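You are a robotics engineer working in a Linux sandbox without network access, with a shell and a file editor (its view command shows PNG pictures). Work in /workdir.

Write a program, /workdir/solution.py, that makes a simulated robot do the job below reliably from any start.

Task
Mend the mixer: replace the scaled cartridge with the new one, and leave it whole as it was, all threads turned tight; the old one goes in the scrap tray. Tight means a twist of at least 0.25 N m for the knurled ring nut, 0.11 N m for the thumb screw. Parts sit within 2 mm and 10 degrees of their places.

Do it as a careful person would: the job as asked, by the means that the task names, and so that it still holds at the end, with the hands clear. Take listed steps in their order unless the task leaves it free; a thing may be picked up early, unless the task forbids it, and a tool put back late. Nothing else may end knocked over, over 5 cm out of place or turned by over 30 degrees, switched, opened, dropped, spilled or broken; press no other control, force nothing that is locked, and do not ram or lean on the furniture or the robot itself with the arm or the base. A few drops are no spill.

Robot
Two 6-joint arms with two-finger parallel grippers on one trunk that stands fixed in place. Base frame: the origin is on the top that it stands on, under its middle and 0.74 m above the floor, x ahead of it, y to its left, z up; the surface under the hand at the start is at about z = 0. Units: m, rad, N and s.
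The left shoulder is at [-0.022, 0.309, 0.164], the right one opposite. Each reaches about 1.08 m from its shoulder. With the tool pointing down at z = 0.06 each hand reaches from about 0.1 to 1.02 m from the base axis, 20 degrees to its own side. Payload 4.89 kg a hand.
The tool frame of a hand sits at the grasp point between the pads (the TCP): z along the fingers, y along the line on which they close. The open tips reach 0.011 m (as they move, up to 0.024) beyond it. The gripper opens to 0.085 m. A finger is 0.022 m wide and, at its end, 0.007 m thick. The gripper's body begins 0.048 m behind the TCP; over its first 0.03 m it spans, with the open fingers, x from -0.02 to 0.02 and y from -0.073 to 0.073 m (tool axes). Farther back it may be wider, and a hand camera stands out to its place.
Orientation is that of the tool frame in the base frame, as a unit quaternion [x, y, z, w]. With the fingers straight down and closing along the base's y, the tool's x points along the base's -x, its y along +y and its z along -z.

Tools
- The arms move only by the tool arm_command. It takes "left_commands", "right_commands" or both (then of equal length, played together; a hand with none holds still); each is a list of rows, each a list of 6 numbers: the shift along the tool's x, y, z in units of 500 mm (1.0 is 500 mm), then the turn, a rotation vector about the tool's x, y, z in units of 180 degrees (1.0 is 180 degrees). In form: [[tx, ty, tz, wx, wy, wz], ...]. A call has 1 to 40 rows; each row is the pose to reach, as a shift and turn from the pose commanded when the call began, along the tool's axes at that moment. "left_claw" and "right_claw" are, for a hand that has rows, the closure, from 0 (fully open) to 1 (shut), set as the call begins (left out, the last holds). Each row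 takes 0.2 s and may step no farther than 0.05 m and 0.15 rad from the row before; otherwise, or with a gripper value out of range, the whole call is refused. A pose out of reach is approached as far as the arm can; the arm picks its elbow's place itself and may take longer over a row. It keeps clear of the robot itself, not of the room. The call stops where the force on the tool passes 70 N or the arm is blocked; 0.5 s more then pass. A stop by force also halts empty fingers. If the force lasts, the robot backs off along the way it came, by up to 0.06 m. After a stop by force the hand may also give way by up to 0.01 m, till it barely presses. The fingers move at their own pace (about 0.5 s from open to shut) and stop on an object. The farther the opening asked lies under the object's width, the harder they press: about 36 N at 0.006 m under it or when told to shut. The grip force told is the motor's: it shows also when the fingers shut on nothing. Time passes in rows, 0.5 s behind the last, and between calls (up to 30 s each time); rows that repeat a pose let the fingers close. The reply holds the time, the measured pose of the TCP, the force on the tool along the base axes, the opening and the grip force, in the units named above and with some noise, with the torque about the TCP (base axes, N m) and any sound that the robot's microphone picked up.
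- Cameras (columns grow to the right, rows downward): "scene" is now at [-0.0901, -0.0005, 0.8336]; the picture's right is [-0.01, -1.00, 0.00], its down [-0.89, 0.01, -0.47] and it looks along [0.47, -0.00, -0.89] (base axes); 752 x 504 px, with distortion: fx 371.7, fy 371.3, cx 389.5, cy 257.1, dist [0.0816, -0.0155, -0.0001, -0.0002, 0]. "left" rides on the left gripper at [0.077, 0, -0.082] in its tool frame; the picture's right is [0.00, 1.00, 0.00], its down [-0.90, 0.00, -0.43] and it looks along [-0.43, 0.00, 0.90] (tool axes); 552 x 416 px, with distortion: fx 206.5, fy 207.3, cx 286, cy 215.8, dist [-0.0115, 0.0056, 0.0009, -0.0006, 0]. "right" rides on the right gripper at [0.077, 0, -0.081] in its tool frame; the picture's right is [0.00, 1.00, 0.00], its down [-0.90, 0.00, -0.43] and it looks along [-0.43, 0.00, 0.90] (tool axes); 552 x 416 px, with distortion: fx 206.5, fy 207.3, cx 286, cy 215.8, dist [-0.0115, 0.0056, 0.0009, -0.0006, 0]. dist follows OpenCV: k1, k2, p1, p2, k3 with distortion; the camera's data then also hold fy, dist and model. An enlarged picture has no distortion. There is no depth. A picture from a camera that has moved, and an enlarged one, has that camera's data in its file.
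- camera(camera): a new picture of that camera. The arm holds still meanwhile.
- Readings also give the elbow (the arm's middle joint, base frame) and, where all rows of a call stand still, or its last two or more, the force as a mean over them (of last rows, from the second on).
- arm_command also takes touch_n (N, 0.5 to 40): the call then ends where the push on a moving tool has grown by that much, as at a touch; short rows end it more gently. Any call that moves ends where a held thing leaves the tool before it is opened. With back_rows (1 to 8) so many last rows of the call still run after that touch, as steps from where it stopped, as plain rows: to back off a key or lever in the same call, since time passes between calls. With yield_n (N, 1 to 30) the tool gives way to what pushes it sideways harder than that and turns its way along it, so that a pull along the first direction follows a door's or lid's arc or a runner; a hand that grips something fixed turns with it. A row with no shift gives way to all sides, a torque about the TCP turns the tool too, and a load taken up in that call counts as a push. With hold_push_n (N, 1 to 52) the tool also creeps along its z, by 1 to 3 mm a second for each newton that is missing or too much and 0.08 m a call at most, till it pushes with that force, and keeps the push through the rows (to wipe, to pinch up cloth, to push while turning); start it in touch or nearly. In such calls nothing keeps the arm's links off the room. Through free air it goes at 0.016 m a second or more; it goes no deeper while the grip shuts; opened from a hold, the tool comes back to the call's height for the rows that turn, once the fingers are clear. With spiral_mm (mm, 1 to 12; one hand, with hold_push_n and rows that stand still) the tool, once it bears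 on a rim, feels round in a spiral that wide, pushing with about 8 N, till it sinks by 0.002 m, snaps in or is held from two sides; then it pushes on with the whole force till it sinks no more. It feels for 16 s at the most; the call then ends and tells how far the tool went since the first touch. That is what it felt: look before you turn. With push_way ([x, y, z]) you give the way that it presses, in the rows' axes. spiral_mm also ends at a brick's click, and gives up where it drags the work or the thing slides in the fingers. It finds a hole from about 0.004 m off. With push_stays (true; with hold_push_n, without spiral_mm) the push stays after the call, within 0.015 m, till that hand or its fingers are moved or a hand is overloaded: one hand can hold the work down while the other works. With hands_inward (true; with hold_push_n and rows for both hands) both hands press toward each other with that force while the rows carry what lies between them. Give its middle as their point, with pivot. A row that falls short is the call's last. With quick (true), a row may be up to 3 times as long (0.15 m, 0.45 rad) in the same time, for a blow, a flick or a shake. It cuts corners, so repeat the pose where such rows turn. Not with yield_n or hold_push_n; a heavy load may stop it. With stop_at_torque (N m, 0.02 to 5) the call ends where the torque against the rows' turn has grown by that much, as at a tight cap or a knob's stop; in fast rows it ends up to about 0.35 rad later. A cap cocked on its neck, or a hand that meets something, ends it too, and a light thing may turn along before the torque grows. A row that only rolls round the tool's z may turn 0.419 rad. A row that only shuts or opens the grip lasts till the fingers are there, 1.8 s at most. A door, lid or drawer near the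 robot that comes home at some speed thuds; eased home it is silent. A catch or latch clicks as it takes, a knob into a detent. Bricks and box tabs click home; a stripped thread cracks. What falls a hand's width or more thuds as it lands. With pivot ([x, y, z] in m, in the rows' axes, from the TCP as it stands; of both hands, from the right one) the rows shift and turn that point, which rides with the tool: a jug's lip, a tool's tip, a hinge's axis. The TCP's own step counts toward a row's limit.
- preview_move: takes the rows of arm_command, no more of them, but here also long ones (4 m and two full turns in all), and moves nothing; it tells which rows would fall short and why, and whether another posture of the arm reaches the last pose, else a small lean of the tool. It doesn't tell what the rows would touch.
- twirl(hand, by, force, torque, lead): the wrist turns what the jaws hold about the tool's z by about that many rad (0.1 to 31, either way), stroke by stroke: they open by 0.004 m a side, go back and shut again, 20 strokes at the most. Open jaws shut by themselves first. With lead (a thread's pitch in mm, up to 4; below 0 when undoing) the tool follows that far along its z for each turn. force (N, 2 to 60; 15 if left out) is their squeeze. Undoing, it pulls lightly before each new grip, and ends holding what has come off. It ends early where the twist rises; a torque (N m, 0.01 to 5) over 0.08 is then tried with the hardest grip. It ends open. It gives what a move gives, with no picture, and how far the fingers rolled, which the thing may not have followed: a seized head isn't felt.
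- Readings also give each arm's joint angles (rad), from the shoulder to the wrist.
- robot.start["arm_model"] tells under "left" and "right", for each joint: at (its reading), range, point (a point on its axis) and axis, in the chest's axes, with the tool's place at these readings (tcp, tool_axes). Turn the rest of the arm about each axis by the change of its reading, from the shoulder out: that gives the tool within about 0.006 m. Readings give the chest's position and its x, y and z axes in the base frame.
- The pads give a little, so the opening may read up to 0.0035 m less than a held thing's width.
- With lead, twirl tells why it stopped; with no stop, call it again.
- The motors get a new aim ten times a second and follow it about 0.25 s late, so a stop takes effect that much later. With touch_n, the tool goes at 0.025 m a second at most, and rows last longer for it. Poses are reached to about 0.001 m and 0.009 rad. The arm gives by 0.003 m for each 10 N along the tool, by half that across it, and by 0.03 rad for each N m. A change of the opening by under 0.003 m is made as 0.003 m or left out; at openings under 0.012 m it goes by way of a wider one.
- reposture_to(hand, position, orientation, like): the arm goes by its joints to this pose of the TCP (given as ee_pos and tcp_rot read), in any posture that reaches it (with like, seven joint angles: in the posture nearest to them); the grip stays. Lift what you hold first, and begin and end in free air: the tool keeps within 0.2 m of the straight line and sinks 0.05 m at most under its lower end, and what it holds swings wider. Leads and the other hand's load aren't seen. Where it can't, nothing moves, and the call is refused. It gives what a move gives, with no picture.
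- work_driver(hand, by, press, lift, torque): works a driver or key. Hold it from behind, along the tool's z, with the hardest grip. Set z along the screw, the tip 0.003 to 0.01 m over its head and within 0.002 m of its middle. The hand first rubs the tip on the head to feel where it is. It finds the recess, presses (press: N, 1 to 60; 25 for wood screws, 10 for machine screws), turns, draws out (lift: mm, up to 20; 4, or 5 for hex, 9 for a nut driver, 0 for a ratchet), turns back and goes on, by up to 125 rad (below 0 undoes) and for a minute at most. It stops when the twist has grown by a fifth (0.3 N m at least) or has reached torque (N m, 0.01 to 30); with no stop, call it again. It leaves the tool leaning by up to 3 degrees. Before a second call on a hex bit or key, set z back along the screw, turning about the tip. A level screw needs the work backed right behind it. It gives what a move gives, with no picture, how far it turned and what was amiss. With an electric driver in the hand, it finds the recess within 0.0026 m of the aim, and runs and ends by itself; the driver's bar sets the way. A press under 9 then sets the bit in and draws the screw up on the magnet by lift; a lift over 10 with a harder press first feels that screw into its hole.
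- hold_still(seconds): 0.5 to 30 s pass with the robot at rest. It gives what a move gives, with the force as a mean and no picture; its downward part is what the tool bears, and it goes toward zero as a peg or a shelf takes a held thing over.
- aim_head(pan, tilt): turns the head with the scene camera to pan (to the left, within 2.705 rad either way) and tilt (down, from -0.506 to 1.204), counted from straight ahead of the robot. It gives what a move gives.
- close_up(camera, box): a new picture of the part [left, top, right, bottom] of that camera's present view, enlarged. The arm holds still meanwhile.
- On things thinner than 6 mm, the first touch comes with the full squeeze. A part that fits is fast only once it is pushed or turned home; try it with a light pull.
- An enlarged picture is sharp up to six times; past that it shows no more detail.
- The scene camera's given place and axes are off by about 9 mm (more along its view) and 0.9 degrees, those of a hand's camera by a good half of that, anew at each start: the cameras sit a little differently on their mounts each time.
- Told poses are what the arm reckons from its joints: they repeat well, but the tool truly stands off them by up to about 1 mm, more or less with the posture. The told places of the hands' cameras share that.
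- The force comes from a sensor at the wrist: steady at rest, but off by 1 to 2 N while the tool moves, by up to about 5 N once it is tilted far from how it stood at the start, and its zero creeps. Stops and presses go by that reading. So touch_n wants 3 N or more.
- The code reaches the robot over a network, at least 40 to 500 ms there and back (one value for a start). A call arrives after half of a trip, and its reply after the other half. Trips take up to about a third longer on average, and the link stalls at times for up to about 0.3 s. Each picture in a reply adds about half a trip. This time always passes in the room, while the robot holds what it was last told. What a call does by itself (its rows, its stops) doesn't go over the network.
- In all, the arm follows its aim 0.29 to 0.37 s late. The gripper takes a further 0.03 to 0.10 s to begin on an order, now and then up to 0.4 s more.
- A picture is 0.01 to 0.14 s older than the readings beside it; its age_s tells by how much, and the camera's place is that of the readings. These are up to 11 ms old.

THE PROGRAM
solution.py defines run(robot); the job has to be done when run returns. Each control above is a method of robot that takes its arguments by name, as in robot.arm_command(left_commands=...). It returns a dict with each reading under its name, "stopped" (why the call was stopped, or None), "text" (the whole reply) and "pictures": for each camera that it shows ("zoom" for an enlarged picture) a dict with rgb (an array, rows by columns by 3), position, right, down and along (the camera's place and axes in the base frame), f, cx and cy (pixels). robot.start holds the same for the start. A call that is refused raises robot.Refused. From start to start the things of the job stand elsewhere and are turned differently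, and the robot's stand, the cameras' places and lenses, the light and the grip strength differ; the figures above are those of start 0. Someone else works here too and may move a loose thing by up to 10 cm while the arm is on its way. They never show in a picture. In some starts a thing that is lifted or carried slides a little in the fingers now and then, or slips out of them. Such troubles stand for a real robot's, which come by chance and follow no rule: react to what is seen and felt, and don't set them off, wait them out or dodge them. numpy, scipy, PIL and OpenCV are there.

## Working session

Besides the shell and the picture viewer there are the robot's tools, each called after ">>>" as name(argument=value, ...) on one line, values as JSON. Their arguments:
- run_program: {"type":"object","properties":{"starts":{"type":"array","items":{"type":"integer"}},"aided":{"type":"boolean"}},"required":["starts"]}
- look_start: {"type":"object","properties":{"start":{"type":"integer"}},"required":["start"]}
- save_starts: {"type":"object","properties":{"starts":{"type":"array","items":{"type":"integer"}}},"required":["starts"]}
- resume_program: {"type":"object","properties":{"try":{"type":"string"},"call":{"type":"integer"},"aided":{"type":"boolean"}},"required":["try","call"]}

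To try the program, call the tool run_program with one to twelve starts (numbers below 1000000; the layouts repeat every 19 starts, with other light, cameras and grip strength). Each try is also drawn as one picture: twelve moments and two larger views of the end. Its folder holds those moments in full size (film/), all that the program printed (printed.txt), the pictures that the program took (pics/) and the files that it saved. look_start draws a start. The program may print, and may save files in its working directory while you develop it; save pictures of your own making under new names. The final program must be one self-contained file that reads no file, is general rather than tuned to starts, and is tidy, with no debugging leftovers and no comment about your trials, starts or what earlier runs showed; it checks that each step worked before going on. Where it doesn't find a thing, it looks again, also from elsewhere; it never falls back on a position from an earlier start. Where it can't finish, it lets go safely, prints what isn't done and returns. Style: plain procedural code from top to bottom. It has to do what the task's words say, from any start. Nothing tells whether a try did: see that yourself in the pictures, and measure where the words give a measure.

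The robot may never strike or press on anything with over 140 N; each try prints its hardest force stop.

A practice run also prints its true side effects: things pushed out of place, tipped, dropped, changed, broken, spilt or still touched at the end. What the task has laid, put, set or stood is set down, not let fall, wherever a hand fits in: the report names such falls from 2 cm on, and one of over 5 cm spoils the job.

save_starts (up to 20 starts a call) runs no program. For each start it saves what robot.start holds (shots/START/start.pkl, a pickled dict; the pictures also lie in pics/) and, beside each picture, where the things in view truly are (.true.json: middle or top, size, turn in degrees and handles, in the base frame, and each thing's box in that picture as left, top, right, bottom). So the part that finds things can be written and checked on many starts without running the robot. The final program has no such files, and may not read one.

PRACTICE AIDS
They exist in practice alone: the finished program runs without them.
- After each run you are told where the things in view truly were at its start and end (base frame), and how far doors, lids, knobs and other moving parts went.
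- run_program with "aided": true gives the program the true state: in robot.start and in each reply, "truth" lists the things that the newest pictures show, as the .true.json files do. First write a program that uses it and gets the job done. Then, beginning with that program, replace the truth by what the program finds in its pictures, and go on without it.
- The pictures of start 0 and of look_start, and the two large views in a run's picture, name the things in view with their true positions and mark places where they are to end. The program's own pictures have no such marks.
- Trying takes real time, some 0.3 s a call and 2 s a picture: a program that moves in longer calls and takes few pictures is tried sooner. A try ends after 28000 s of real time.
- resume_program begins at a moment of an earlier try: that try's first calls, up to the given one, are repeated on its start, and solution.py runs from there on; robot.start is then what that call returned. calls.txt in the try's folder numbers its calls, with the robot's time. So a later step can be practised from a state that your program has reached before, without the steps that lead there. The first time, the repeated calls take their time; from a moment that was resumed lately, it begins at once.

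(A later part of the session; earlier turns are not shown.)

```bash
cd /workdir; cat src/b_things.py
```

```text
# ---------------------------------------------------------------- the things of the job
# A thing's frame lies at its foot, on its axis, with x along the spout, the blade or the arrow.
# edges: its outline; blocks: boxes that hold it; seat: the height of its foot on the mixer;
# grasp: the height of the TCP over its foot; width and opening: the jaws on it and round it.

def block(x, y, z):
    return np.array([x, y, z], float).T


def column(half, low, high):
    return block((-half, half), (-half, half), (low, high))


def rim(half_x, half_y, width, height):
    return ([block((x, x + width), (-half_y, half_y), (0, height)) for x in (-half_x, half_x - width)]
            + [block((-half_x, half_x), (y, y + width), (0, height)) for y in (-half_y, half_y - width)])


def tongue(start, end, half, z, gap, face=1.0):
    return lines([(start, -half), (end, -half), (end, half), (start, half)], z, gap, face, closed=False, trim=0.003)


RIVETS = [moved(frame(x, y), circle(0.0035, 0.0125, count=8)) for x in (-0.056, 0.056) for y in (-0.046, 0.046)]
CARTRIDGE = {
    'edges': np.vstack([oblong(0.00495, 0.00495, 0.0836, 0.0012, trim=0.0008), circle(0.0025, 0.084, count=8), circle(0.0127, 0.0617, count=32),
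                        circle(0.0126, 0.05, -1, 32), circle(0.0171, 0.05, count=32), circle(0.0172, 0.014, -1, 32), circle(0.0172, 0.0065, -1, 32)]),
    'blocks': [column(0.0175, 0, 0.084)], 'turns': 1,
    'seat': 0.111, 'entry': 0.049, 'push': 15, 'grasp': 0.0775, 'width': 0.026, 'opening': 0.05}
BASE = {'blocks': [block((-x, x), (-y, y), (0, 0.25)) for x, y in ((0.078, 0.045), (0.064, 0.064), (0.045, 0.078))]}
THINGS = {
    'left base': BASE,
    'right base': BASE,
    'wall': {'blocks': [block((0, 0.5), (-2, 2), (0, 2))]},
    'trunk': {'blocks': [block((-0.1, 0.075), (-0.055, 0.055), (0, 0.1))]},
    'mixer': {
        'edges': np.vstack([oblong(0.07, 0.06, 0.01, 0.008, trim=0.004), *RIVETS, oblong(0.029, 0.029, 0.15, 0.008, trim=0.007),
                            tongue(0.034, 0.14, 0.022, 0.125, 0.01)]),
        'blocks': [block((-0.07, 0.07), (-0.06, 0.06), (0, 0.01)), column(0.03, 0, 0.15), column(0.021, 0.15, 0.16),
                   block((0, 0.142), (-0.023, 0.023), (0.085, 0.13))]},
    'leaflet': {
        'edges': moved(frame(-0.022, 0, 0.133, pitch=-1.055), oblong(0.1525, 0.21, 0, 0.02)),
        'blocks': [block((0.0125 * k - 0.097, 0.097), (-0.21, 0.21), (0, 0.0222 * (k + 1))) for k in range(12)]},
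    'scrap tray': {
        'edges': oblong(0.075, 0.055, 0.032, 0.008, trim=0.006), 'blocks': rim(0.075, 0.055, 0.004, 0.032), 'turns': 36, 'colour': 'red'},
    'thumb screw': {
        'edges': circle(0.0103, 0.024, count=32),
        'blocks': [column(0.0105, 0.013, 0.024)], 'turns': 1,
        'seat': 0.187, 'entry': 0.013, 'push': 4, 'grasp': 0.0395, 'width': 0.0208, 'opening': 0.034,
        'pitch': 0.0008, 'thread': 0.0032, 'drag': 0.08, 'twists': (0.2, 0.16, 0.13)},
    'lever': {
        'edges': np.vstack([oblong(0.0252, 0.021, 0.025, 0.004, trim=0.006), tongue(0.026, 0.1055, 0.017, 0.0205, 0.005)]),
        'blocks': [block((-0.026, 0.026), (-0.022, 0.022), (0, 0.025)), column(0.0105, 0.025, 0.04), block((0, 0.106), (-0.017, 0.017), (0.019, 0.025))],
        'turns': 36, 'seat': 0.175, 'entry': 0.021, 'push': 10, 'grasp': 0.026, 'width': 0.044, 'opening': 0.064},
    'shroud': {
        'edges': np.vstack([circle(0.0281, 0.021), circle(0.0139, 0.021, count=32), circle(0.0285, 0, -1)]),
        'blocks': [column(0.029, 0, 0.021)], 'turns': 1,
        'seat': 0.15, 'entry': 0.015, 'push': 10, 'grasp': 0.0245, 'width': 0.058, 'opening': 0.076},
    'ring nut': {
        'edges': np.vstack([circle(0.0244, 0.013), circle(0.0136, 0.013, count=32), circle(0.0245, 0, -1)]),
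        'blocks': [column(0.0255, 0, 0.013)], 'turns': 1, 'colour': 'brass',
        'seat': 0.152, 'entry': 0.013, 'push': 6, 'grasp': 0.0235, 'width': 0.0505, 'opening': 0.066,
        'pitch': 0.0015, 'thread': 0.0045, 'drag': 0.12, 'twists': (0.38, 0.33, 0.28)},
    'old cartridge': CARTRIDGE,
    'new cartridge': dict(CARTRIDGE, colour='blue')}


# A part that has fallen may lie in other ways. Each such lie is a thing of its own, with its frame under the point
# where it is pinched and y along the jaws. rest: the part's frame in that one; next: the lie that it is tipped into.

CARTRIDGE_SOLID = np.vstack([circle(0.0172, 0.0065, -1, 24), circle(0.0172, 0.014, 0, 24), circle(0.0171, 0.05, count=24), circle(0.0127, 0.0617, count=16),
                             barrel(0.0172, 0.007, 0.049, 14), barrel(0.0127, 0.053, 0.061, 2), barrel(0.006, 0.066, 0.083, 6)])
SOLIDS = {
    'old cartridge': CARTRIDGE_SOLID,
    'new cartridge': CARTRIDGE_SOLID,
    'ring nut': np.vstack([circle(0.0249, 0.013, count=32), circle(0.014, 0.013, 1, 24, 0), circle(0.025, 0, -1, 32), circle(0.0223, 0, -1, 48, 0),
                           circle(0.0141, 0.009, -1, 24, 0), barrel(0.0252, 0, 0.013, 4)]),
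    'shroud': np.vstack([circle(0.0281, 0.021, count=40), circle(0.0139, 0.021, 1, 24, 0), circle(0.0285, 0, -1, 40),
                         circle(0.0265, 0, -1, 48, 0), circle(0.0139, 0.017, -1, 24, 0), barrel(0.0285, 0, 0.02, 6)]),
    'thumb screw': np.vstack([circle(0.0104, 0.024, count=24), circle(0.0104, 0.013, -1, 24), barrel(0.0105, 0.0135, 0.0235, 6), barrel(0.0019, 0, 0.008, 6)]),
    'lever': np.vstack([oblong(0.0252, 0.021, 0.025, 0.004, trim=0.006), oblong(0.0256, 0.0215, 0, 0.004, -1, trim=0.006),
                        tongue(0.026, 0.1047, 0.0164, 0.0243, 0.005), tongue(0.03, 0.1047, 0.0164, 0.0194, 0.005, -1), oblong(0.006, 0.006, 0, 0.001, -1, 0.0015)])}
LIES = [  # part, lie, pitch, roll, pinched point, its height, width there, next lie
    ('old cartridge', 'lying', -90, 0, (0, 0, 0.035), 0.0172, 0.0345, None),
    ('new cartridge', 'lying', -90, 0, (0, 0, 0.035), 0.0172, 0.0345, ''),
    ('ring nut', 'on edge', -90, 0, (0, 0, 0.011), 0.025, 0.0505, ''),
    ('ring nut', 'upside down', 180, 0, (0, 0, 0.001), 0.012, 0.0505, 'on edge'),
    ('shroud', 'on edge', -90, 0, (0, 0, 0.013), 0.0287, 0.058, ''),
    ('shroud', 'upside down', 180, 0, (0, 0, 0.008), 0.013, 0.058, 'on edge'),
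    ('thumb screw', 'lying', -59, 0, (0, 0, 0.024), 0.0145, 0.0208, ''),
    ('thumb screw', 'on edge', -90, 0, (0, 0, 0.024), 0.0104, 0.0208, ''),
    ('thumb screw', 'upside down', 180, 0, (0, 0, 0.013), 0.011, 0.0208, 'on edge'),
    ('lever', 'on end', -90, 0, (0.07, 0, 0.022), 0.0955, 0.0335, ''),
    ('lever', 'upside down', 180, 0, (0.008, 0, 0.0125), 0.0125, 0.044, 'on end'),
    ('lever', 'on its screw', 174, 0, (0.008, 0, 0.0125), 0.0235, 0.044, 'on end'),
    ('lever', 'on its left', 180, 90, (0.05, 0, 0.022), 0.0215, 0.006, 'on end'),
    ('lever', 'on its right', 180, -90, (0.05, 0, 0.022), 0.0215, 0.006, 'on end')]
PADS = 0.013  # from the TCP to the point of the pads about which the tool leans


def corners(box):
    """Every combination of the x, y and z that a block lists."""
    return np.stack(np.meshgrid(*box.T), -1).reshape(-1, 3)


def add_lie(part, words, pitch, roll, pinch, height, width, following):
    rest = frame(z=height, pitch=math.radians(pitch), roll=math.radians(roll)) @ frame(*np.negative(pinch))
    edges = moved(rest, SOLIDS[part])
    boxes = [carry(rest, corners(box)) for box in THINGS[part]['blocks']]
    thing = THINGS[f'{part} {words}'] = {
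        'part': part, 'rest': rest, 'edges': edges[np.maximum(edges[:, 8], edges[:, 11]) > -0.75], 'blocks': [np.array([box.min(0), box.max(0)]) for box in boxes],
        'turns': 1 if words == 'upside down' and part != 'lever' else 36, 'grasp': height + PADS, 'width': width, 'opening': width + 0.02}
    if 'colour' in THINGS[part]:
        thing['colour'] = THINGS[part]['colour']
    if following is not None:
        thing['next'] = f'{part} {following}'.strip()


for entry in LIES:
    add_lie(*entry)


def note_askew(part, T):
    """Notes the frame T of a round part that leans on something, as a lie made to measure."""
    pinch, width = next(entry[4::2] for entry in LIES if entry[0] == part)
    (x, y, z), low = carry(T, pinch), carry(T, SOLIDS[part][:, :3])[:, 2].min()
    add_lie(part, 'askew', -math.degrees(math.acos(T[2, 2])), 0, pinch, z - low, width, None)
    where[part + ' askew'] = frame(x, y, low, math.atan2(-T[1, 2], -T[0, 2]))


def lies(part):
    """The ways in which a part can come to rest when it falls on level ground."""
    return [name for name, thing in THINGS.items() if thing.get('part', name) == part and name not in ('thumb screw', 'lever on end', part + ' askew')]


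def lie_of(part):
    return next((name for name in where if THINGS[name].get('part', name) == part), None)


def middle_of(name):
    return carry(where[name], THINGS[name]['edges'][:, :3].mean(0))


def unhidden(pic, outline, T, blocks, grown=-0.0015):
    """The edge points that none of these blocks, given in the frame T, hides from the camera."""
    points, eye = carry(np.linalg.inv(T), outline[:, :3]), carry(np.linalg.inv(T), pic['position'])
    free = np.ones(len(points), bool)
    for low, high in blocks:
        a, b = (low - grown - points) / (eye - points + 1e-9), (high + grown - points) / (eye - points + 1e-9)
        enter, leave = np.minimum(a, b).max(1), np.maximum(a, b).min(1)
        free &= (enter > leave) | (enter < 0) | (enter > 1)
    return free


def unexplained(pic, grown):
    """Which pixels show none of the things whose places are known, save the top of the mixer's plate."""
    rows, columns = pic['rgb'].shape[:2]
    pixels = np.stack(np.meshgrid(np.arange(1.0, columns, 3), np.arange(1.0, rows, 3)), -1)
    lens = np.array([[pic['f'], 0, pic['cx']], [0, pic.get('fy', pic['f']), pic['cy']], [0, 0, 1]])
    rays = np.insert(cv2.undistortPoints(pixels.reshape(-1, 1, 2), lens, np.array(pic.get('dist', np.zeros(5))))[:, 0], 2, 1, 1) @ camera_frame(pic)[:3, :3].T
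    ends = pic['position'] + rays * (pic['position'][2] + 0.05) / np.maximum(-rays[:, 2:], 0.05)
    free = np.all([unhidden(pic, ends, where[name], THINGS[name]['blocks'][name == 'mixer':], grown) for name in where], 0)
    free &= unhidden(pic, ends, where['mixer'], rim(0.07, 0.06, 0.002, 0.01), grown / 2)
    return cv2.resize(free.reshape(pixels.shape[:2]).astype(np.uint8), (columns, rows)) > 0


def room(balls, without=(), floor=0.0):
    """The least gap between any of these balls (x, y, z, radius) and the things that stand higher than floor."""
    gaps = [1.0]
    for name in where.keys() - set(without):
        centres = carry(np.linalg.inv(where[name]), balls[:, :3])
        for low, high in THINGS[name]['blocks']:
            if where[name][2, 3] + high[2] > floor:
                gaps.append((np.linalg.norm(np.maximum(np.maximum(low - centres, centres - high), 0), axis=1) - balls[:, 3]).min())
    return min(gaps)


def ground(place):
    """The height that a part rests at: on the table, in the tray, or partly or wholly on the mixer's plate."""
    beside_plate = np.linalg.norm(np.maximum(abs(carry(np.linalg.inv(where['mixer']), (*place[:2], 0))[:2]) - (0.07, 0.06), 0))
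    return 0.004 if in_tray(place) else 0.01 * max(1 - beside_plate / 0.03, 0)


def in_tray(place):
    return 'scrap tray' in where and all(abs(carry(np.linalg.inv(where['scrap tray']), (*place[:2], 0))[:2]) < (0.066, 0.046))


def hull(name, T):
    """Points, as balls of no size, that cover a part in the frame T."""
    points = np.vstack([corners(np.linspace(low, high, 4)) for low, high in THINGS[name]['blocks']])
    return np.c_[carry(T, points), np.zeros(len(points))]


def seat(name):
    return where['mixer'] @ frame(z=THINGS[name]['seat'])


def on_mixer(name):
    return name in where and where[name][2, 3] > 0.1
```

```bash
cd /workdir; cat src/c_motion.py
```

```text
# ---------------------------------------------------------------- the arms
# A stand is a tool pose about an arm's base, with the jaws level: heading, reach, height, yaw and lean.

SIDE = {'left': 1.0, 'right': -1.0}
OTHER = {'left': 'right', 'right': 'left'}
OFFSET = 0.1345  # how far the tool passes beside the arm's first axis
WRIST = (0.0, 0.0, -0.242)  # in the tool frame
PARKED = {'left': (-1.57, 0.15, 0.6, -1.57, 0), 'right': (1.57, 0.15, 0.6, 1.57, 0)}
OUTWARD = {'left': (1.57, 0.25, 0.68, 1.57, 0), 'right': (-1.57, 0.25, 0.68, -1.57, 0)}  # parked so as to leave room behind the base
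POST = (-0.08, 0.0)  # the post that carries the head
HIGHER, TURNED = np.eye(5)[2:4]
STILL = [0.0] * 6
STROKE = 5.6


def call(control, **arguments):
    reply = getattr(state['robot'], control)(**arguments)
    if 'left_ee_pos' in reply:
        state['reading'] = reply
    return reply


def read(hand, what):
    return np.array(state['reading'][f'{hand}_{what}'], float)


def tool(hand):
    T = frame(*read(hand, 'ee_pos'))
    T[:3, :3] = Rotation.from_quat(read(hand, 'tcp_rot')).as_matrix()
    return T


def stand_at(hand, place, yaw=None, lean=0.0):
    away = np.asarray(place[:2]) - state['bases'][hand]
    radius = max(np.linalg.norm(away), OFFSET)
    heading = math.atan2(away[1], away[0]) + SIDE[hand] * math.asin(OFFSET / radius)
    return np.array([heading, math.sqrt(radius ** 2 - OFFSET ** 2), place[2], heading if yaw is None else near(yaw, heading), lean])


def stand_of(hand, T):
    return stand_at(hand, T[:3, 3], yaw_of(T), lean_of(T))


def stand_now(hand):
    stand, joints = stand_of(hand, tool(hand)), read(hand, 'joint angles')
    stand[3] = near(stand[3], SIDE[hand] * (joints[6] - joints[0]))
    return stand


def stand_frame(hand, stand):
    heading, reach, z, yaw, lean = stand
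    return frame(*state['bases'][hand], z, heading) @ frame(reach, -SIDE[hand] * OFFSET, 0, yaw - heading, lean) @ FLIP


def shoulder_ball(hand, T):
    """A ball that covers the shoulder, which swings round the arm's base, with the tool at T."""
    heading = stand_at(hand, carry(T, WRIST))[0]
    return np.r_[carry(frame(*state['bases'][hand], 0, heading), (0, -SIDE[hand] * OFFSET, 0.164)), 0.085]


def arm_balls(hand, T, opening):
    """Balls that cover the fingers (the first ten), the gripper, its camera, the wrist and the forearm's end, with the tool at T."""
    half = opening / 2
    finger = [(-0.006, half + 0.0035, 0.014, 0.006), (0.006, half + 0.0035, 0.014, 0.006), (0, half + 0.006, -0.006, 0.013),
              (0, half + 0.014, -0.032, 0.018), (0, min(half + 0.04, 0.05), -0.064, 0.024)]
    fingers = [(x, side * y, z, radius) for side in (-1, 1) for x, y, z, radius in finger]
    gripper = np.array(fingers + [(0, 0, -0.09, 0.04), (0, 0, -0.14, 0.045), (0, 0, -0.2, 0.045), (0.077, 0, -0.09, 0.035), (*WRIST, 0.05)])
    wrist = np.array([(0, 0, 0, 0.05), (0, 0.07, 0, 0.05), (0, 0.14, 0, 0.05), (-0.1, 0.13, 0.03, 0.05), (-0.2, 0.13, 0.06, 0.055)])
    centre = carry(T, WRIST)
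    plane = frame(yaw=stand_at(hand, centre)[0])
    back = np.cross(plane[:3, 1], T[:3, 2])
    joint = frame(*(centre + 0.1 * back / np.linalg.norm(back))) @ plane
    return np.r_[np.c_[carry(T, gripper[:, :3]), gripper[:, 3]], np.c_[carry(joint, wrist[:, :3] * (1, SIDE[hand], 1)), wrist[:, 3]]]


def arm_room(hand, T, opening, without=(), floor=0.0):
    """The least gap round the arm with the tool at T, or -1 where the wrist's turn is used up or more than the fingers is at the table."""
    balls, stand = arm_balls(hand, T, opening), stand_of(hand, T)
    if abs(stand[3] - stand[0]) > 2.85 or (balls[10:, 2] - balls[10:, 3]).min() < floor + 0.005:
        return -1.0
    return room(balls, [hand + ' base', *without], floor)


def order(hand, rows, opening=None, **options):
    """One arm command. Raises a Setback where the arm runs into something or loses what it holds."""
    options[hand + '_commands'] = [[float(value) for value in row] for row in rows]
    if opening is not None:
        options[hand + '_claw'] = 1 - opening / 0.085
    stopped = call('arm_command', **options)['stopped'] or ''
    if state['held'] and state['held']['hand'] == hand and not holds(hand, state['held']['name']):
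        name, state['held'] = state['held']['name'], None
        state['lost'][THINGS[name].get('part', name)] = read(hand, 'ee_pos')
        raise Setback(f'the {name} slipped out of the fingers')
    if stopped and 'asked' not in stopped and 'left the tool' not in stopped and 'spiral_mm' not in options:
        raise Setback(stopped)
    return bool(stopped)


def holds(hand, name):
    return -0.004 < read(hand, 'width') - THINGS[name]['width'] < 0.003


def jaws(hand, opening):
    order(hand, [STILL] * 2, opening)


def rows_to(hand, frames):
    """The rows that lead through these frames, with turns that run on past half a circle."""
    rows, last = [], np.array([0, 0, 0, 1.0])
    for T in np.linalg.inv(tool(hand)) @ np.array(frames):
        turn = Rotation.from_matrix(T[:3, :3]).as_quat()
        last = turn if turn @ last > 0 else -turn
        sine = np.linalg.norm(last[:3]) + 1e-12
        rows.append(np.r_[T[:3, 3] / 0.5, last[:3] / sine * 2 * math.atan2(sine, last[3]) / math.pi])
    return np.array(rows)


def play(hand, frames, opening=None, **options):
    """Leads the tool through these frames. Tells whether a touch ended it."""
    while frames:
        rows = rows_to(hand, frames[:40])
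        count = 1 + np.argmax(np.r_[np.linalg.norm(rows[:-1, 3:], axis=1) > 0.94, True])
        if order(hand, rows[:count], opening, **options):
            return True
        frames = frames[count:]
    return False


def straight(start, end, step):
    shift, turn = end[:3, 3] - start[:3, 3], Rotation.from_matrix(end[:3, :3] @ start[:3, :3].T).as_rotvec()
    count = max(1, math.ceil(np.linalg.norm(shift) / step), math.ceil(np.linalg.norm(turn) / 0.12))
    frames = [frame(*(start[:3, 3] + shift * k / count)) for k in range(1, count + 1)]
    for k, T in enumerate(frames, 1):
        T[:3, :3] = Rotation.from_rotvec(turn * k / count).as_matrix() @ start[:3, :3]
    return frames


def upright(hand, stand):
    """The stand in which the tool hangs straight down from where its body is."""
    return np.r_[stand_at(hand, carry(stand_frame(hand, stand), (0, 0, -0.1)))[:2], stand[2:4], 0]


def stands_between(hand, start, end, direct):
    """Stands, a row apart, that lead round the arm's base and round the head's post, with the tool upright on the way."""
    shares = np.linspace(0, 1, 25)[:, None]
    first, last = (start, end) if direct else (upright(hand, start), upright(hand, end))
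    for bulge in np.arange(0, 1, 0.1):
        swing = SIDE[hand] * bulge * np.sin(math.pi * shares) * (1, 0, 0, 1, 0)
        stands = np.vstack([start, first + shares * (last - first) + swing, end])
        places = np.array([stand_frame(hand, stand)[:2, 3] for stand in stands])
        gaps = np.linalg.norm(places - POST, axis=1)
        if gaps.min() > min(0.2, gaps[0], gaps[-1]) - 0.01:
            break
    steps = np.maximum(np.linalg.norm(np.diff(places, axis=0), axis=1) / 0.034, abs(np.diff(stands[:, 3:], axis=0)).sum(1) / 0.135)
    rows = np.cumsum(np.r_[0, steps + 1e-6])
    return np.stack([np.interp(np.linspace(0, rows[-1], 1 + math.ceil(rows[-1])), rows, values) for values in stands.T], 1)


def route(hand, end, opening):
    """The frames that lead to a stand, up over whatever is on the way and down again."""
    start, held = stand_now(hand), state['held']
    load = held if held and held['hand'] == hand else None
    ends = np.array([read(hand, 'ee_pos')[:2], stand_frame(hand, end)[:2, 3]])
    direct = max(abs(start[4]), abs(end[4])) < 0.15 or abs(end - start)[[0, 1, 3, 4]].max() < 0.25
    short = direct and math.dist(*ends) < 0.03
    stands, needed = stands_between(hand, start, end, direct), []
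    for stand in stands:
        T = stand_frame(hand, stand * (1 - HIGHER))
        balls = np.vstack([arm_balls(hand, T, max(read(hand, 'width'), opening or 0))] + ([hull(load['name'], T @ load['grasp'])] if load else []))
        z = min(start[2], end[2]) if short else 0.11 - (balls[:, 2] - balls[:, 3]).min()
        margin = 0.004 if short else min(0.02 + 0.3 * np.linalg.norm(ends - T[:2, 3], axis=1).min(), 0.045)
        while z < 0.61 and room(balls + (0, 0, z, 0), [hand + ' base', 'wall']) < margin:
            z += 0.006
        if z > 0.61 or room(np.vstack([balls + (0, 0, z, 0), shoulder_ball(hand, T)]), [hand + ' base']) < 0:
            raise Setback(f'something stands in the way of the {hand} arm')
        needed.append(z)
    needed = np.r_[start[2], np.maximum(needed[:-1], needed[1:]), end[2]]
    needed = np.maximum(needed[:-1], needed[1:])
    heights = np.minimum(np.maximum.accumulate(needed), np.maximum.accumulate(needed[::-1])[::-1])
    stands[:, 2] = (heights - 0.024 * np.abs(np.arange(len(stands))[:, None] - np.arange(len(stands)))).max(1)
    frames = [stand_frame(hand, stand) for stand in stands]
    return straight(tool(hand), frames[0], 0.04) + frames[1:] + straight(frames[-1], stand_frame(hand, end), 0.04)


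def go(hand, end, opening=None):
    frames = route(hand, np.array(end, float), opening)
    goal = frames[-1]
    play(hand, frames + [goal] * 2, opening)
    if np.linalg.norm(read(hand, 'ee_pos') - goal[:3, 3]) > 0.003:
        play(hand, straight(tool(hand), goal, 0.02) + [goal] * 2)
    if np.linalg.norm(read(hand, 'ee_pos') - goal[:3, 3]) > 0.005:
        raise Setback(f'the {hand} hand cannot reach where it should go')


def parked(hand, stands):
    return abs(stand_now(hand) - stands[hand]).max() < 0.05


def make_way(hand):
    other = OTHER[hand]
    if not parked(other, PARKED) and not parked(other, OUTWARD):
        go(other, PARKED[other])


def travel(hand, end, opening=None):
    """Goes to a stand, once the other arm is out of the way."""
    make_way(hand)
    go(hand, end, opening)


def park():
    for hand in sorted(SIDE, key=lambda hand: parked(hand, OUTWARD)):
        if not parked(hand, PARKED):
            go(hand, PARKED[hand])
        if not state['held'] and read(hand, 'width') < 0.08:
            jaws(hand, 0.085)


def in_reach(hand, end, opening):
    """Tells whether the hand can go to a stand from a little over it."""
    make_way(hand)
    try:
        rows = rows_to(hand, route(hand, end + 0.045 * HIGHER, opening) + [stand_frame(hand, end)])
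    except Setback:
        return False
    return 'every row is in reach' in call('preview_move', **{hand + '_commands': rows[::-1 - len(rows) // 40][::-1].tolist()})['text']


def lower(hand, goal, gentle=0.0, beyond=0.0):
    """Feels its way down to the frame goal, slowly over the last part. Returns how far over it the tool ended."""
    start = tool(hand)
    height = start[2, 3] - goal[2, 3]
    top, slow, end = frame(z=max(height - 0.004, gentle)) @ goal, frame(z=gentle) @ goal, frame(z=-beyond) @ goal
    frames = straight(start, top, 0.004) + straight(top, slow, 0.005) + straight(slow, end, 0.0015)
    play(hand, frames, touch_n=4)
    return read(hand, 'ee_pos')[2] - goal[2, 3]


def rows_for(rise, roll, count):
    return [[0, 0, -rise * k / count / 0.5, 0, 0, roll * k / count / math.pi] for k in range(1, count + 1)]


def lift(hand, height, opening=None):
    order(hand, rows_to(hand, straight(tool(hand), frame(z=height) @ tool(hand), 0.0125)), opening)


def bring_to_centre(hand):
    """Shuts the jaws on a part of the mixer, and lets the hand follow its pull until it bears no more sideways."""
    before = tool(hand)
    jaws(hand, 0)
    pull = (np.linalg.inv(before) @ tool(hand))[1, 3]
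    if abs(pull) > 0.0006:
        order(hand, [[0, pull / 0.5, 0, 0, 0, 0]] * 2)
```

```bash
cd /workdir; cat src/d_finding.py
```

```text
# ---------------------------------------------------------------- finding things

def begin(robot):
    state.update(robot=robot, reading=robot.start, held=None, lost={}, misses=collections.Counter(), bases={}, cameras={}, fixes={}, table={}, aligned=set())
    where.clear()
    for hand in SIDE:
        state['bases'][hand] = np.array(robot.start['arm_model'][hand]['point'][0][:2])
        state['fixes'][hand] = np.zeros(6)
        pic = robot.start['pictures'][hand]
        state['cameras'][hand] = pic, np.linalg.inv(tool(hand)) @ camera_frame(pic)


def from_hand(hand, pic):
    """A picture with its camera placed by the hand's reading and by how the camera was found to sit."""
    T = tool(hand) @ state['cameras'][hand][1]
    return corrected(dict(pic, right=T[:3, 0], down=T[:3, 1], along=T[:3, 2], position=T[:3, 3]), state['fixes'][hand])


def picture(camera):
    pic = call('camera', camera=camera)['pictures'][camera]
    pic = from_hand(camera, pic) if camera in SIDE else corrected(pic, state['fixes'][camera])
    if camera not in state['table']:
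        pixels = project(pic, np.insert(grid((0.25, 0), 0.25, 0.02), 2, 0, 1))
        state['table'][camera] = np.median(pick_pixels(pic['rgb'], pixels[inside(pic, pixels)]), 0) + 4
    return dict(pic, table=state['table'][camera])


def close_up(hand, point, half):
    """An enlarged picture of what lies within half of a point."""
    pic = from_hand(hand, state['cameras'][hand][0])
    size = np.array(pic['rgb'].shape[1::-1])
    span = size * np.clip(half / pixel_size(pic, point) / size[1], 0.09, 0.5)
    middle = np.clip(project(pic, point), span, size - span)
    box = [int(value) for value in np.r_[middle - span, middle + span]]
    return dict(from_hand(hand, call('close_up', camera=hand, box=box)['pictures']['zoom']), table=state['table'][hand])


def mixer_shape(whole):
    """The outline and the blocks of the mixer, in its own frame: whole, or without its lever."""
    top = [THINGS[name] for name in ('lever', 'thumb screw') if whole]
    edges = [THINGS['mixer']['edges']] + [moved(frame(z=thing['seat']), thing['edges']) for thing in top]
    return np.vstack(edges), THINGS['mixer']['blocks'] + [box + thing['seat'] * UP for thing in top for box in thing['blocks'][::2]]


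def reconcile(pics, T, edges, blocks):
    """The camera's fix and the mixer's frame that make pictures from all round agree, and the share of the outline found."""
    places = np.array([search(pic, edges, 0, grid(T[:2, 3], 0.027, 0.003), 0.003, [yaw_of(T)])[1][:3, 3] for pic in pics])
    T = frame(*places.mean(0), yaw_of(T))
    shift = np.mean([(T[:3, 3] - place) @ camera_frame(pic)[:3, :3] for pic, place in zip(pics, places)], 0)
    shown = [edges[unhidden(pic, moved(T, edges), T, blocks)] for pic in pics]
    fits = [fit(lambda q: [(corrected(pic, q[:6]), moved(frame(q[6], q[7], 0, q[8]), part)) for pic, part in zip(pics, shown)],
                [*(shift + depth * UP), 0, 0, 0, *T[:2, 3], yaw_of(T)], [0.004, 0.004, 0.01, 0.01, 0.01, 0.005, 0.01, 0.01, 0.05], (reach, 0.003, 0.002, 0.001, 0.001))
            for depth in (-0.016, 0, 0.016) for reach in (0.004, 0.008)]
    q, share = max(fits, key=lambda entry: entry[1])
    return q[:6], frame(q[6], q[7], 0, q[8]), share


def align_camera(hand):
    """Looks at the mixer from four sides, which tells both how the hand's camera sits and where the mixer stands."""
    edges, blocks = mixer_shape(on_mixer('lever'))
    T, pics = where['mixer'], []
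    travel(hand, stand_at(hand, T[:3, 3] + 0.34 * UP) + 2.4 * TURNED, 0.085)
    score, T = search(picture(hand), edges, 0, grid(T[:2, 3], 0.06, 0.006), 0.006, yaw_of(T) + np.radians([-8, 0, 8]))
    if score < 0.2:
        raise Setback('the mixer is not where it seemed to be')
    for turn in (2.4, 0.8, -0.8, -2.4):
        travel(hand, stand_at(hand, T[:3, 3] + 0.275 * UP) + turn * TURNED)
        pics.append(close_up(hand, T[:3, 3] + 0.16 * UP, 0.085))
    fix, T, share = reconcile(pics, T, edges, blocks)
    state['fixes'][hand] = state['fixes'][hand] + fix
    if share < 0.5:
        raise Setback('the pictures of the mixer do not agree')
    state['aligned'].add(hand)
    return T


def table_places(step=0.006):
    return np.stack(np.meshgrid(np.arange(-0.04, 0.82, step), np.arange(-0.64, 0.65, step)), -1).reshape(-1, 2)


def match(pic, name, level, places, step):
    """The best match (score, frame) of a thing that has its middle over one of these places."""
    edges, turns = THINGS[name]['edges'], THINGS[name]['turns']
    shift = frame(*-edges[:, :2].mean(0))
    score, T = search(pic, moved(shift, edges), level, places, step, np.arange(turns) * 2 * math.pi / turns)
    return score, T @ shift


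def may_show(pic, name, width, marked=True):
    """Those of the marked pixels that have a colour which a thing may have, spread to this width."""
    marked = marked & ~coloured(pic, 'table')
    if 'colour' in THINGS[name]:
        marked &= coloured(pic, THINGS[name]['colour'])
    return cv2.dilate(marked.astype(np.uint8), np.ones((width, width))) > 0


def spot(pic, names, places, marked=True, least=0.25):
    """Looks for a thing in any of these lies, at those of the places that are marked in the picture, and notes where it is."""
    width, matches = 3 + 2 * int(0.014 / np.median(pixel_size(pic, np.insert(places, 2, 0, 1)))), []
    pic, marked = dict(pic, marked=may_show(pic, names[0], 7, marked)), may_show(pic, names[0], width, marked)
    for name in names:
        middles = np.insert(places, 2, 0.5 * THINGS[name]['edges'][:, 2].max(), 1)
        pixels = project(pic, middles)
        middles = middles[inside(pic, pixels) & pick_pixels(marked, pixels)]
        for other in where.keys() - set(names):
            middles = middles[unhidden(pic, middles, where[other], THINGS[other]['blocks'])]
        if len(middles):
            matches.append((*match(pic, name, 0, middles[:, :2], 0.006), name))
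    score, T, name = max(matches, key=lambda entry: entry[0], default=(0, None, None))
    if score > least:
        where[name] = T
    return score > least


def turned_to_arrow(pic, T):
    """Of the four ways that a cartridge's square stem allows, the one in which its red arrow points along x."""
    arrow = np.array([(x, y * (0.0125 - x), 0.062) for x in np.linspace(0.0062, 0.0105, 5) for y in np.linspace(-0.55, 0.55, 5)])
    red, ways, scores = coloured(pic, 'reddish'), [T @ frame(yaw=k * math.pi / 2) for k in range(4)], []
    for way in ways:
        points = carry(way, arrow)
        points = points[unhidden(pic, points + 0.003 * UP, way, [column(0.007, 0.066, 0.087)])]
        scores.append(3 * pick_pixels(red, project(pic, points)).sum() - len(points))
    return ways[int(np.argmax(scores))]


def match_tilted(pic, part, middle, levels):
    """The best match (score, frame) of a round part at any tilt, near a place and with its lowest point at one of these levels."""
    edges, fits = SOLIDS[part], []
    for pitch in np.radians(np.arange(0, 181, 15)):
        T = frame(pitch=-pitch) @ frame(z=-edges[:, 2].max() / 2)
        low, yaws = carry(T, edges[:, :3])[:, 2].min(), np.linspace(0, 2 * math.pi, 1 + int(32 * math.sin(pitch)), endpoint=False)
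        T = sweep(pic, edges[::2], [frame(z=level - low, yaw=yaw) @ T for level in levels for yaw in yaws], grid(middle, 0.027, 0.003), 0.003)[0][1]
        for reach in (0.004, 0.002):
            T = settled(pic, edges, T, [0.003, 0.003, 0.003, 0.001, 0.15, 0.15], reach)
        fits.append((likeness(pic, edges, T), T))
    return max(fits, key=lambda entry: entry[0])


def measure(hand, part, wary=False):
    """Measures where and how a part lies near where it is thought to be, warily apart from other things. Tells whether it is there."""
    thought = lie_of(part)
    middle, fits = middle_of(thought), []
    pic, level = close_up(hand, middle, 0.085 if part == 'lever' else 0.07), ground(middle)
    del where[thought]
    if wary:
        pic['marked'] = unexplained(pic, 0.002)
    leeway = [0.003, 0.003, 0.004, 0.3, 0.1, 0.1] if level else [0.003, 0.003, 0.0003, 0.3, 0.001, 0.001]
    for name in lies(part):
        edges = THINGS[name]['edges']
        T = match(pic, name, level, grid(middle, 0.027, 0.003), 0.003)[1]
        if name.endswith('cartridge'):
            T = search(pic, edges, level, grid(T[:2, 3], 0.003, 0.003), 0.003, np.radians(np.arange(0, 90, 6)))[1]
        T = settled(pic, edges, T, leeway, 0.002)
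        fits.append((likeness(pic, edges, T), name, T))
    faint = 0.11 if part == 'lever' else 0.03  # an underside shows its edges less clearly
    score, name, T = max(fits, key=lambda entry: entry[0] + 0.02 * (entry[1] == thought) + faint * entry[1].endswith('upside down'))
    tilted = match_tilted(pic, part, middle, [level]) if wary and 0.1 < score < 0.48 and part != 'lever' else (0, None)
    if tilted[0] > (score + 0.1 if score > 0.36 else 0.3):
        note_askew(part, tilted[1])
    elif score > 0.36:
        where[name] = turned_to_arrow(pic, T) if name.endswith('cartridge') else T
    else:
        state['lost'][part] = middle
        return False
    name = lie_of(part)
    where['wall'][0, 3] = max(where['wall'][0, 3], carry(where[name], THINGS[name]['edges'][:, :3])[:, 0].max())
    return True


def measure_on_mixer(hand, name):
    """The frame of the topmost part on the mixer, and its likeness there."""
    edges, T = THINGS[name]['edges'], seat(name)
    pic = close_up(hand, carry(T, edges[:, :3].mean(0)), 0.06 if name == 'lever' else 0.045)
    rise = sweep(pic, edges, [frame(z=T[2, 3] + z, yaw=yaw_of(T)) for z in np.arange(-0.002, 0.012, 0.001)], T[None, :2, 3], 0.0015)[0][1][2, 3] - T[2, 3]
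    T = T @ frame(*fit(lambda q: [(pic, moved(T @ frame(*q), edges))], [0, 0, rise, 0, 0, 0], [0.0004, 0.0004, 0.003, 0.05, 0.01, 0.01], (0.002, 0.001, 0.0007))[0])
    return turned_to_arrow(pic, T) if 'cartridge' in name else T, likeness(pic, edges, T)


def measure_in_hand():
    """Measures how the held part lies in the jaws: it may have slid along the pads or turned between them."""
    held = state['held']
    edges = THINGS[held['name']]['edges']
    pic = close_up(held['hand'], carry(tool(held['hand']) @ held['grasp'], edges[:, :3].mean(0)), 0.06 if 'lever' in held['name'] else 0.05)
    T, pads = tool(held['hand']), frame(z=PADS)

    def lying(q):
        return T @ pads @ frame(*q[:3], 0, q[3]) @ np.linalg.inv(pads) @ held['grasp'] @ frame(yaw=q[4])

    trials = [(x, 0, z, pitch, 0) for x in np.arange(-0.012, 0.013, 0.0015) for z in np.arange(-0.006, 0.01, 0.003) for pitch in np.arange(-0.3, 0.31, 0.1)]
    poses = [lying(trial) for trial in trials]
    best = sweep(pic, edges[::2], poses, np.zeros((1, 2)), 0.002)[0][1]
    guess = trials[int(np.argmin([abs(pose - best).sum() for pose in poses]))]
    turn = 0.1 if held['name'].endswith('cartridge') else 1e-4
    firm, loose = [0.001, 0.0003, 0.0002, 0.002, turn], [0.003, 0.0003, 0.003, 0.1, turn]
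    fits = [fit(lambda q: [(pic, moved(lying(q), edges))], start, leeway, (0.002, 0.0015, 0.001, 0.0007)) for start, leeway in (([0] * 5, firm), ([0] * 5, loose), (guess, loose))]
    q, share = fits[int(np.argmax([fits[0][1] + 0.1, fits[1][1], fits[2][1]]))]
    if share > 0.3:
        held['grasp'] = np.linalg.inv(T) @ lying(q)


def hands():
    """The hands in the order in which they are tried, each with its camera aligned."""
    for hand in SIDE:
        if hand not in state['aligned']:
            align_camera(hand)
        yield hand


def hover(hand, place, heights, side=0.0):
    """Takes the open hand over a place or beside it, with its camera as far as may be on the side away from the mixer. Tells whether it could."""
    away = place[:2] - where['mixer'][:2, 3]
    for offset, height, turn in itertools.product([(0, 0), *circle(0.07, 0, count=8)[:, :2], *circle(0.12, 0, count=8)[:, :2]], heights, (0, 0.5, -0.5, 1, -1, 1.5, -1.5)):
        x, y = place[:2] + offset
        stand = stand_at(hand, (x, y, height), math.atan2(-away[1], -away[0]) + side + turn)
        if x > -0.04 and abs(y) < 0.64 and 0.2 < stand[1] < 0.95 and arm_room(hand, stand_frame(hand, stand), 0.085) > 0.02 and in_reach(hand, stand, 0.085):
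            travel(hand, stand, 0.085)
            return True
    return False


def views(last):
    """Pictures in which to look for a thing, each with the pixels where it may be: the head's, then the hand's from several places."""
    park()
    pic = state['overview'] = picture('scene')
    yield pic, abs(tones(pic, 1.0) - tones(state['first view'], 1.0)).max(2) > 0.15
    round_mixer = where['mixer'][:3, 3] + circle(0.15, 0, count=4)[:, :3]
    for place in [last, *round_mixer, *np.array([(0.2, -0.3), (0.4, -0.2), (0.45, 0.2), (0.3, 0.55)])]:
        if hover('left', place, (0.3, 0.36)):
            pic = picture('left')
            yield pic, (np.arange(len(pic['rgb'])) < 0.57 * len(pic['rgb']))[:, None]


def seek(part):
    """Looks for a loose thing from afar, and then from close by at whatever may be it. Tells whether it was found."""
    places = table_places()
    for pic, marked in views(state['lost'].get(part, where['mixer'][:3, 3])):
        marked = marked & unexplained(pic, 0.008)
        for _ in range(3):
            if not spot(pic, lies(part), places, marked, 0.15):
                break
            middle = middle_of(lie_of(part))
            if part == 'scrap tray' or next((measure(hand, part, True) for hand in hands() if hover(hand, middle, (0.16, 0.2, 0.24, 0.28))), False):
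                return True
            where.pop(lie_of(part), None)
            places = places[np.linalg.norm(places - middle[:2], axis=1) > 0.02]
    return False


def seek_perched(part):
    """Looks whether a round part has stayed hanging on the mixer's top or lying on its spout. Tells whether it was found."""
    for along, levels, side in ((0, (0.155, 0.165, 0.175), 0), (0, (0.155, 0.165, 0.175), math.pi), (0.06, (0.13,), 0), (0.11, (0.13,), 0)):
        place = carry(where['mixer'], (along, 0, levels[0] + 0.02))
        if part != 'lever' and hover('left', place, (0.28, 0.31), side):
            pic = close_up('left', place, 0.06)
            score, T = match_tilted(dict(pic, marked=may_show(pic, part, 15)), part, place, levels)
            if score > 0.45:
                note_askew(part, T)
                return True
    return False


def far_edge(pic):
    """How far ahead the table ends."""
    ahead = np.arange(0.3, 1.2, 0.01)
    points = np.stack(np.meshgrid(ahead, np.arange(-0.6, 0.6, 0.02), 0, indexing='ij'), -1)
    return ahead[pick_pixels(coloured(pic, 'table'), project(pic, points)).mean((1, 2)) > 0.2].max(initial=0)


def survey():
    where.clear()
    state['fixes']['scene'] = np.zeros(6)
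    park()
    call('aim_head', pan=0.0, tilt=1.15)
    pic = picture('scene')
    places = table_places(0.012)
    ahead = places[(places[:, 0] > 0.08) & (abs(places[:, 1]) < 0.5)]
    score, rough = search(pic, mixer_shape(True)[0], 0, ahead, 0.012, np.arange(24) * math.pi / 12)
    card_score, card = search(pic, THINGS['leaflet']['edges'], 0, table_places(0.02), 0.02, np.radians(np.arange(-48, 49, 8)))
    if min(score, card_score) < 0.2:
        raise Setback('the mixer and its leaflet are not to be seen')
    where.update({'leaflet': card, 'wall': frame(max(far_edge(pic) - 0.01, card[0, 3] + 0.1))})
    loose = ['scrap tray', 'new cartridge']
    for name in loose:
        spot(pic, [name], table_places())
    where['mixer'] = rough
    where.update({name: seat(name) for name in ('thumb screw', 'lever', 'shroud', 'ring nut', 'old cartridge')})
    mixer = align_camera('left')
    shift = (mixer - rough)[:3, 3]
    for name in where:
        where[name] = mixer @ frame(z=THINGS[name].get('seat', 0)) if name == 'mixer' or on_mixer(name) else frame(*shift) @ where[name]
    where.update({'trunk': frame(), **{hand + ' base': frame(*state['bases'][hand]) for hand in SIDE}})
    state['fixes']['scene'] = np.r_[shift @ camera_frame(pic)[:3, :3], 0, 0, 0]
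    state['first view'] = state['overview'] = corrected(pic, state['fixes']['scene'])
    for name in loose:
        if name not in where and not seek(name):
            raise Setback(f'the {name} is nowhere to be seen')


def follow(pic, name, doubt):
    """Notes where a thing is now, if a picture shows it farther from its place than the camera may be wrong."""
    last = where[name]
    if not spot(pic, [name], grid(last[:2, 3], 0.132, 0.006)) or np.linalg.norm((where[name] - last)[:2, 3]) < doubt:
        where[name] = last


def look_round():
    """Looks with the head whether someone has moved the tray or the new cartridge."""
    pic = picture('scene')
    for name in ('scrap tray', 'new cartridge'):
        if name in where and not on_mixer(name):
            follow(pic, name, 0.015)
```

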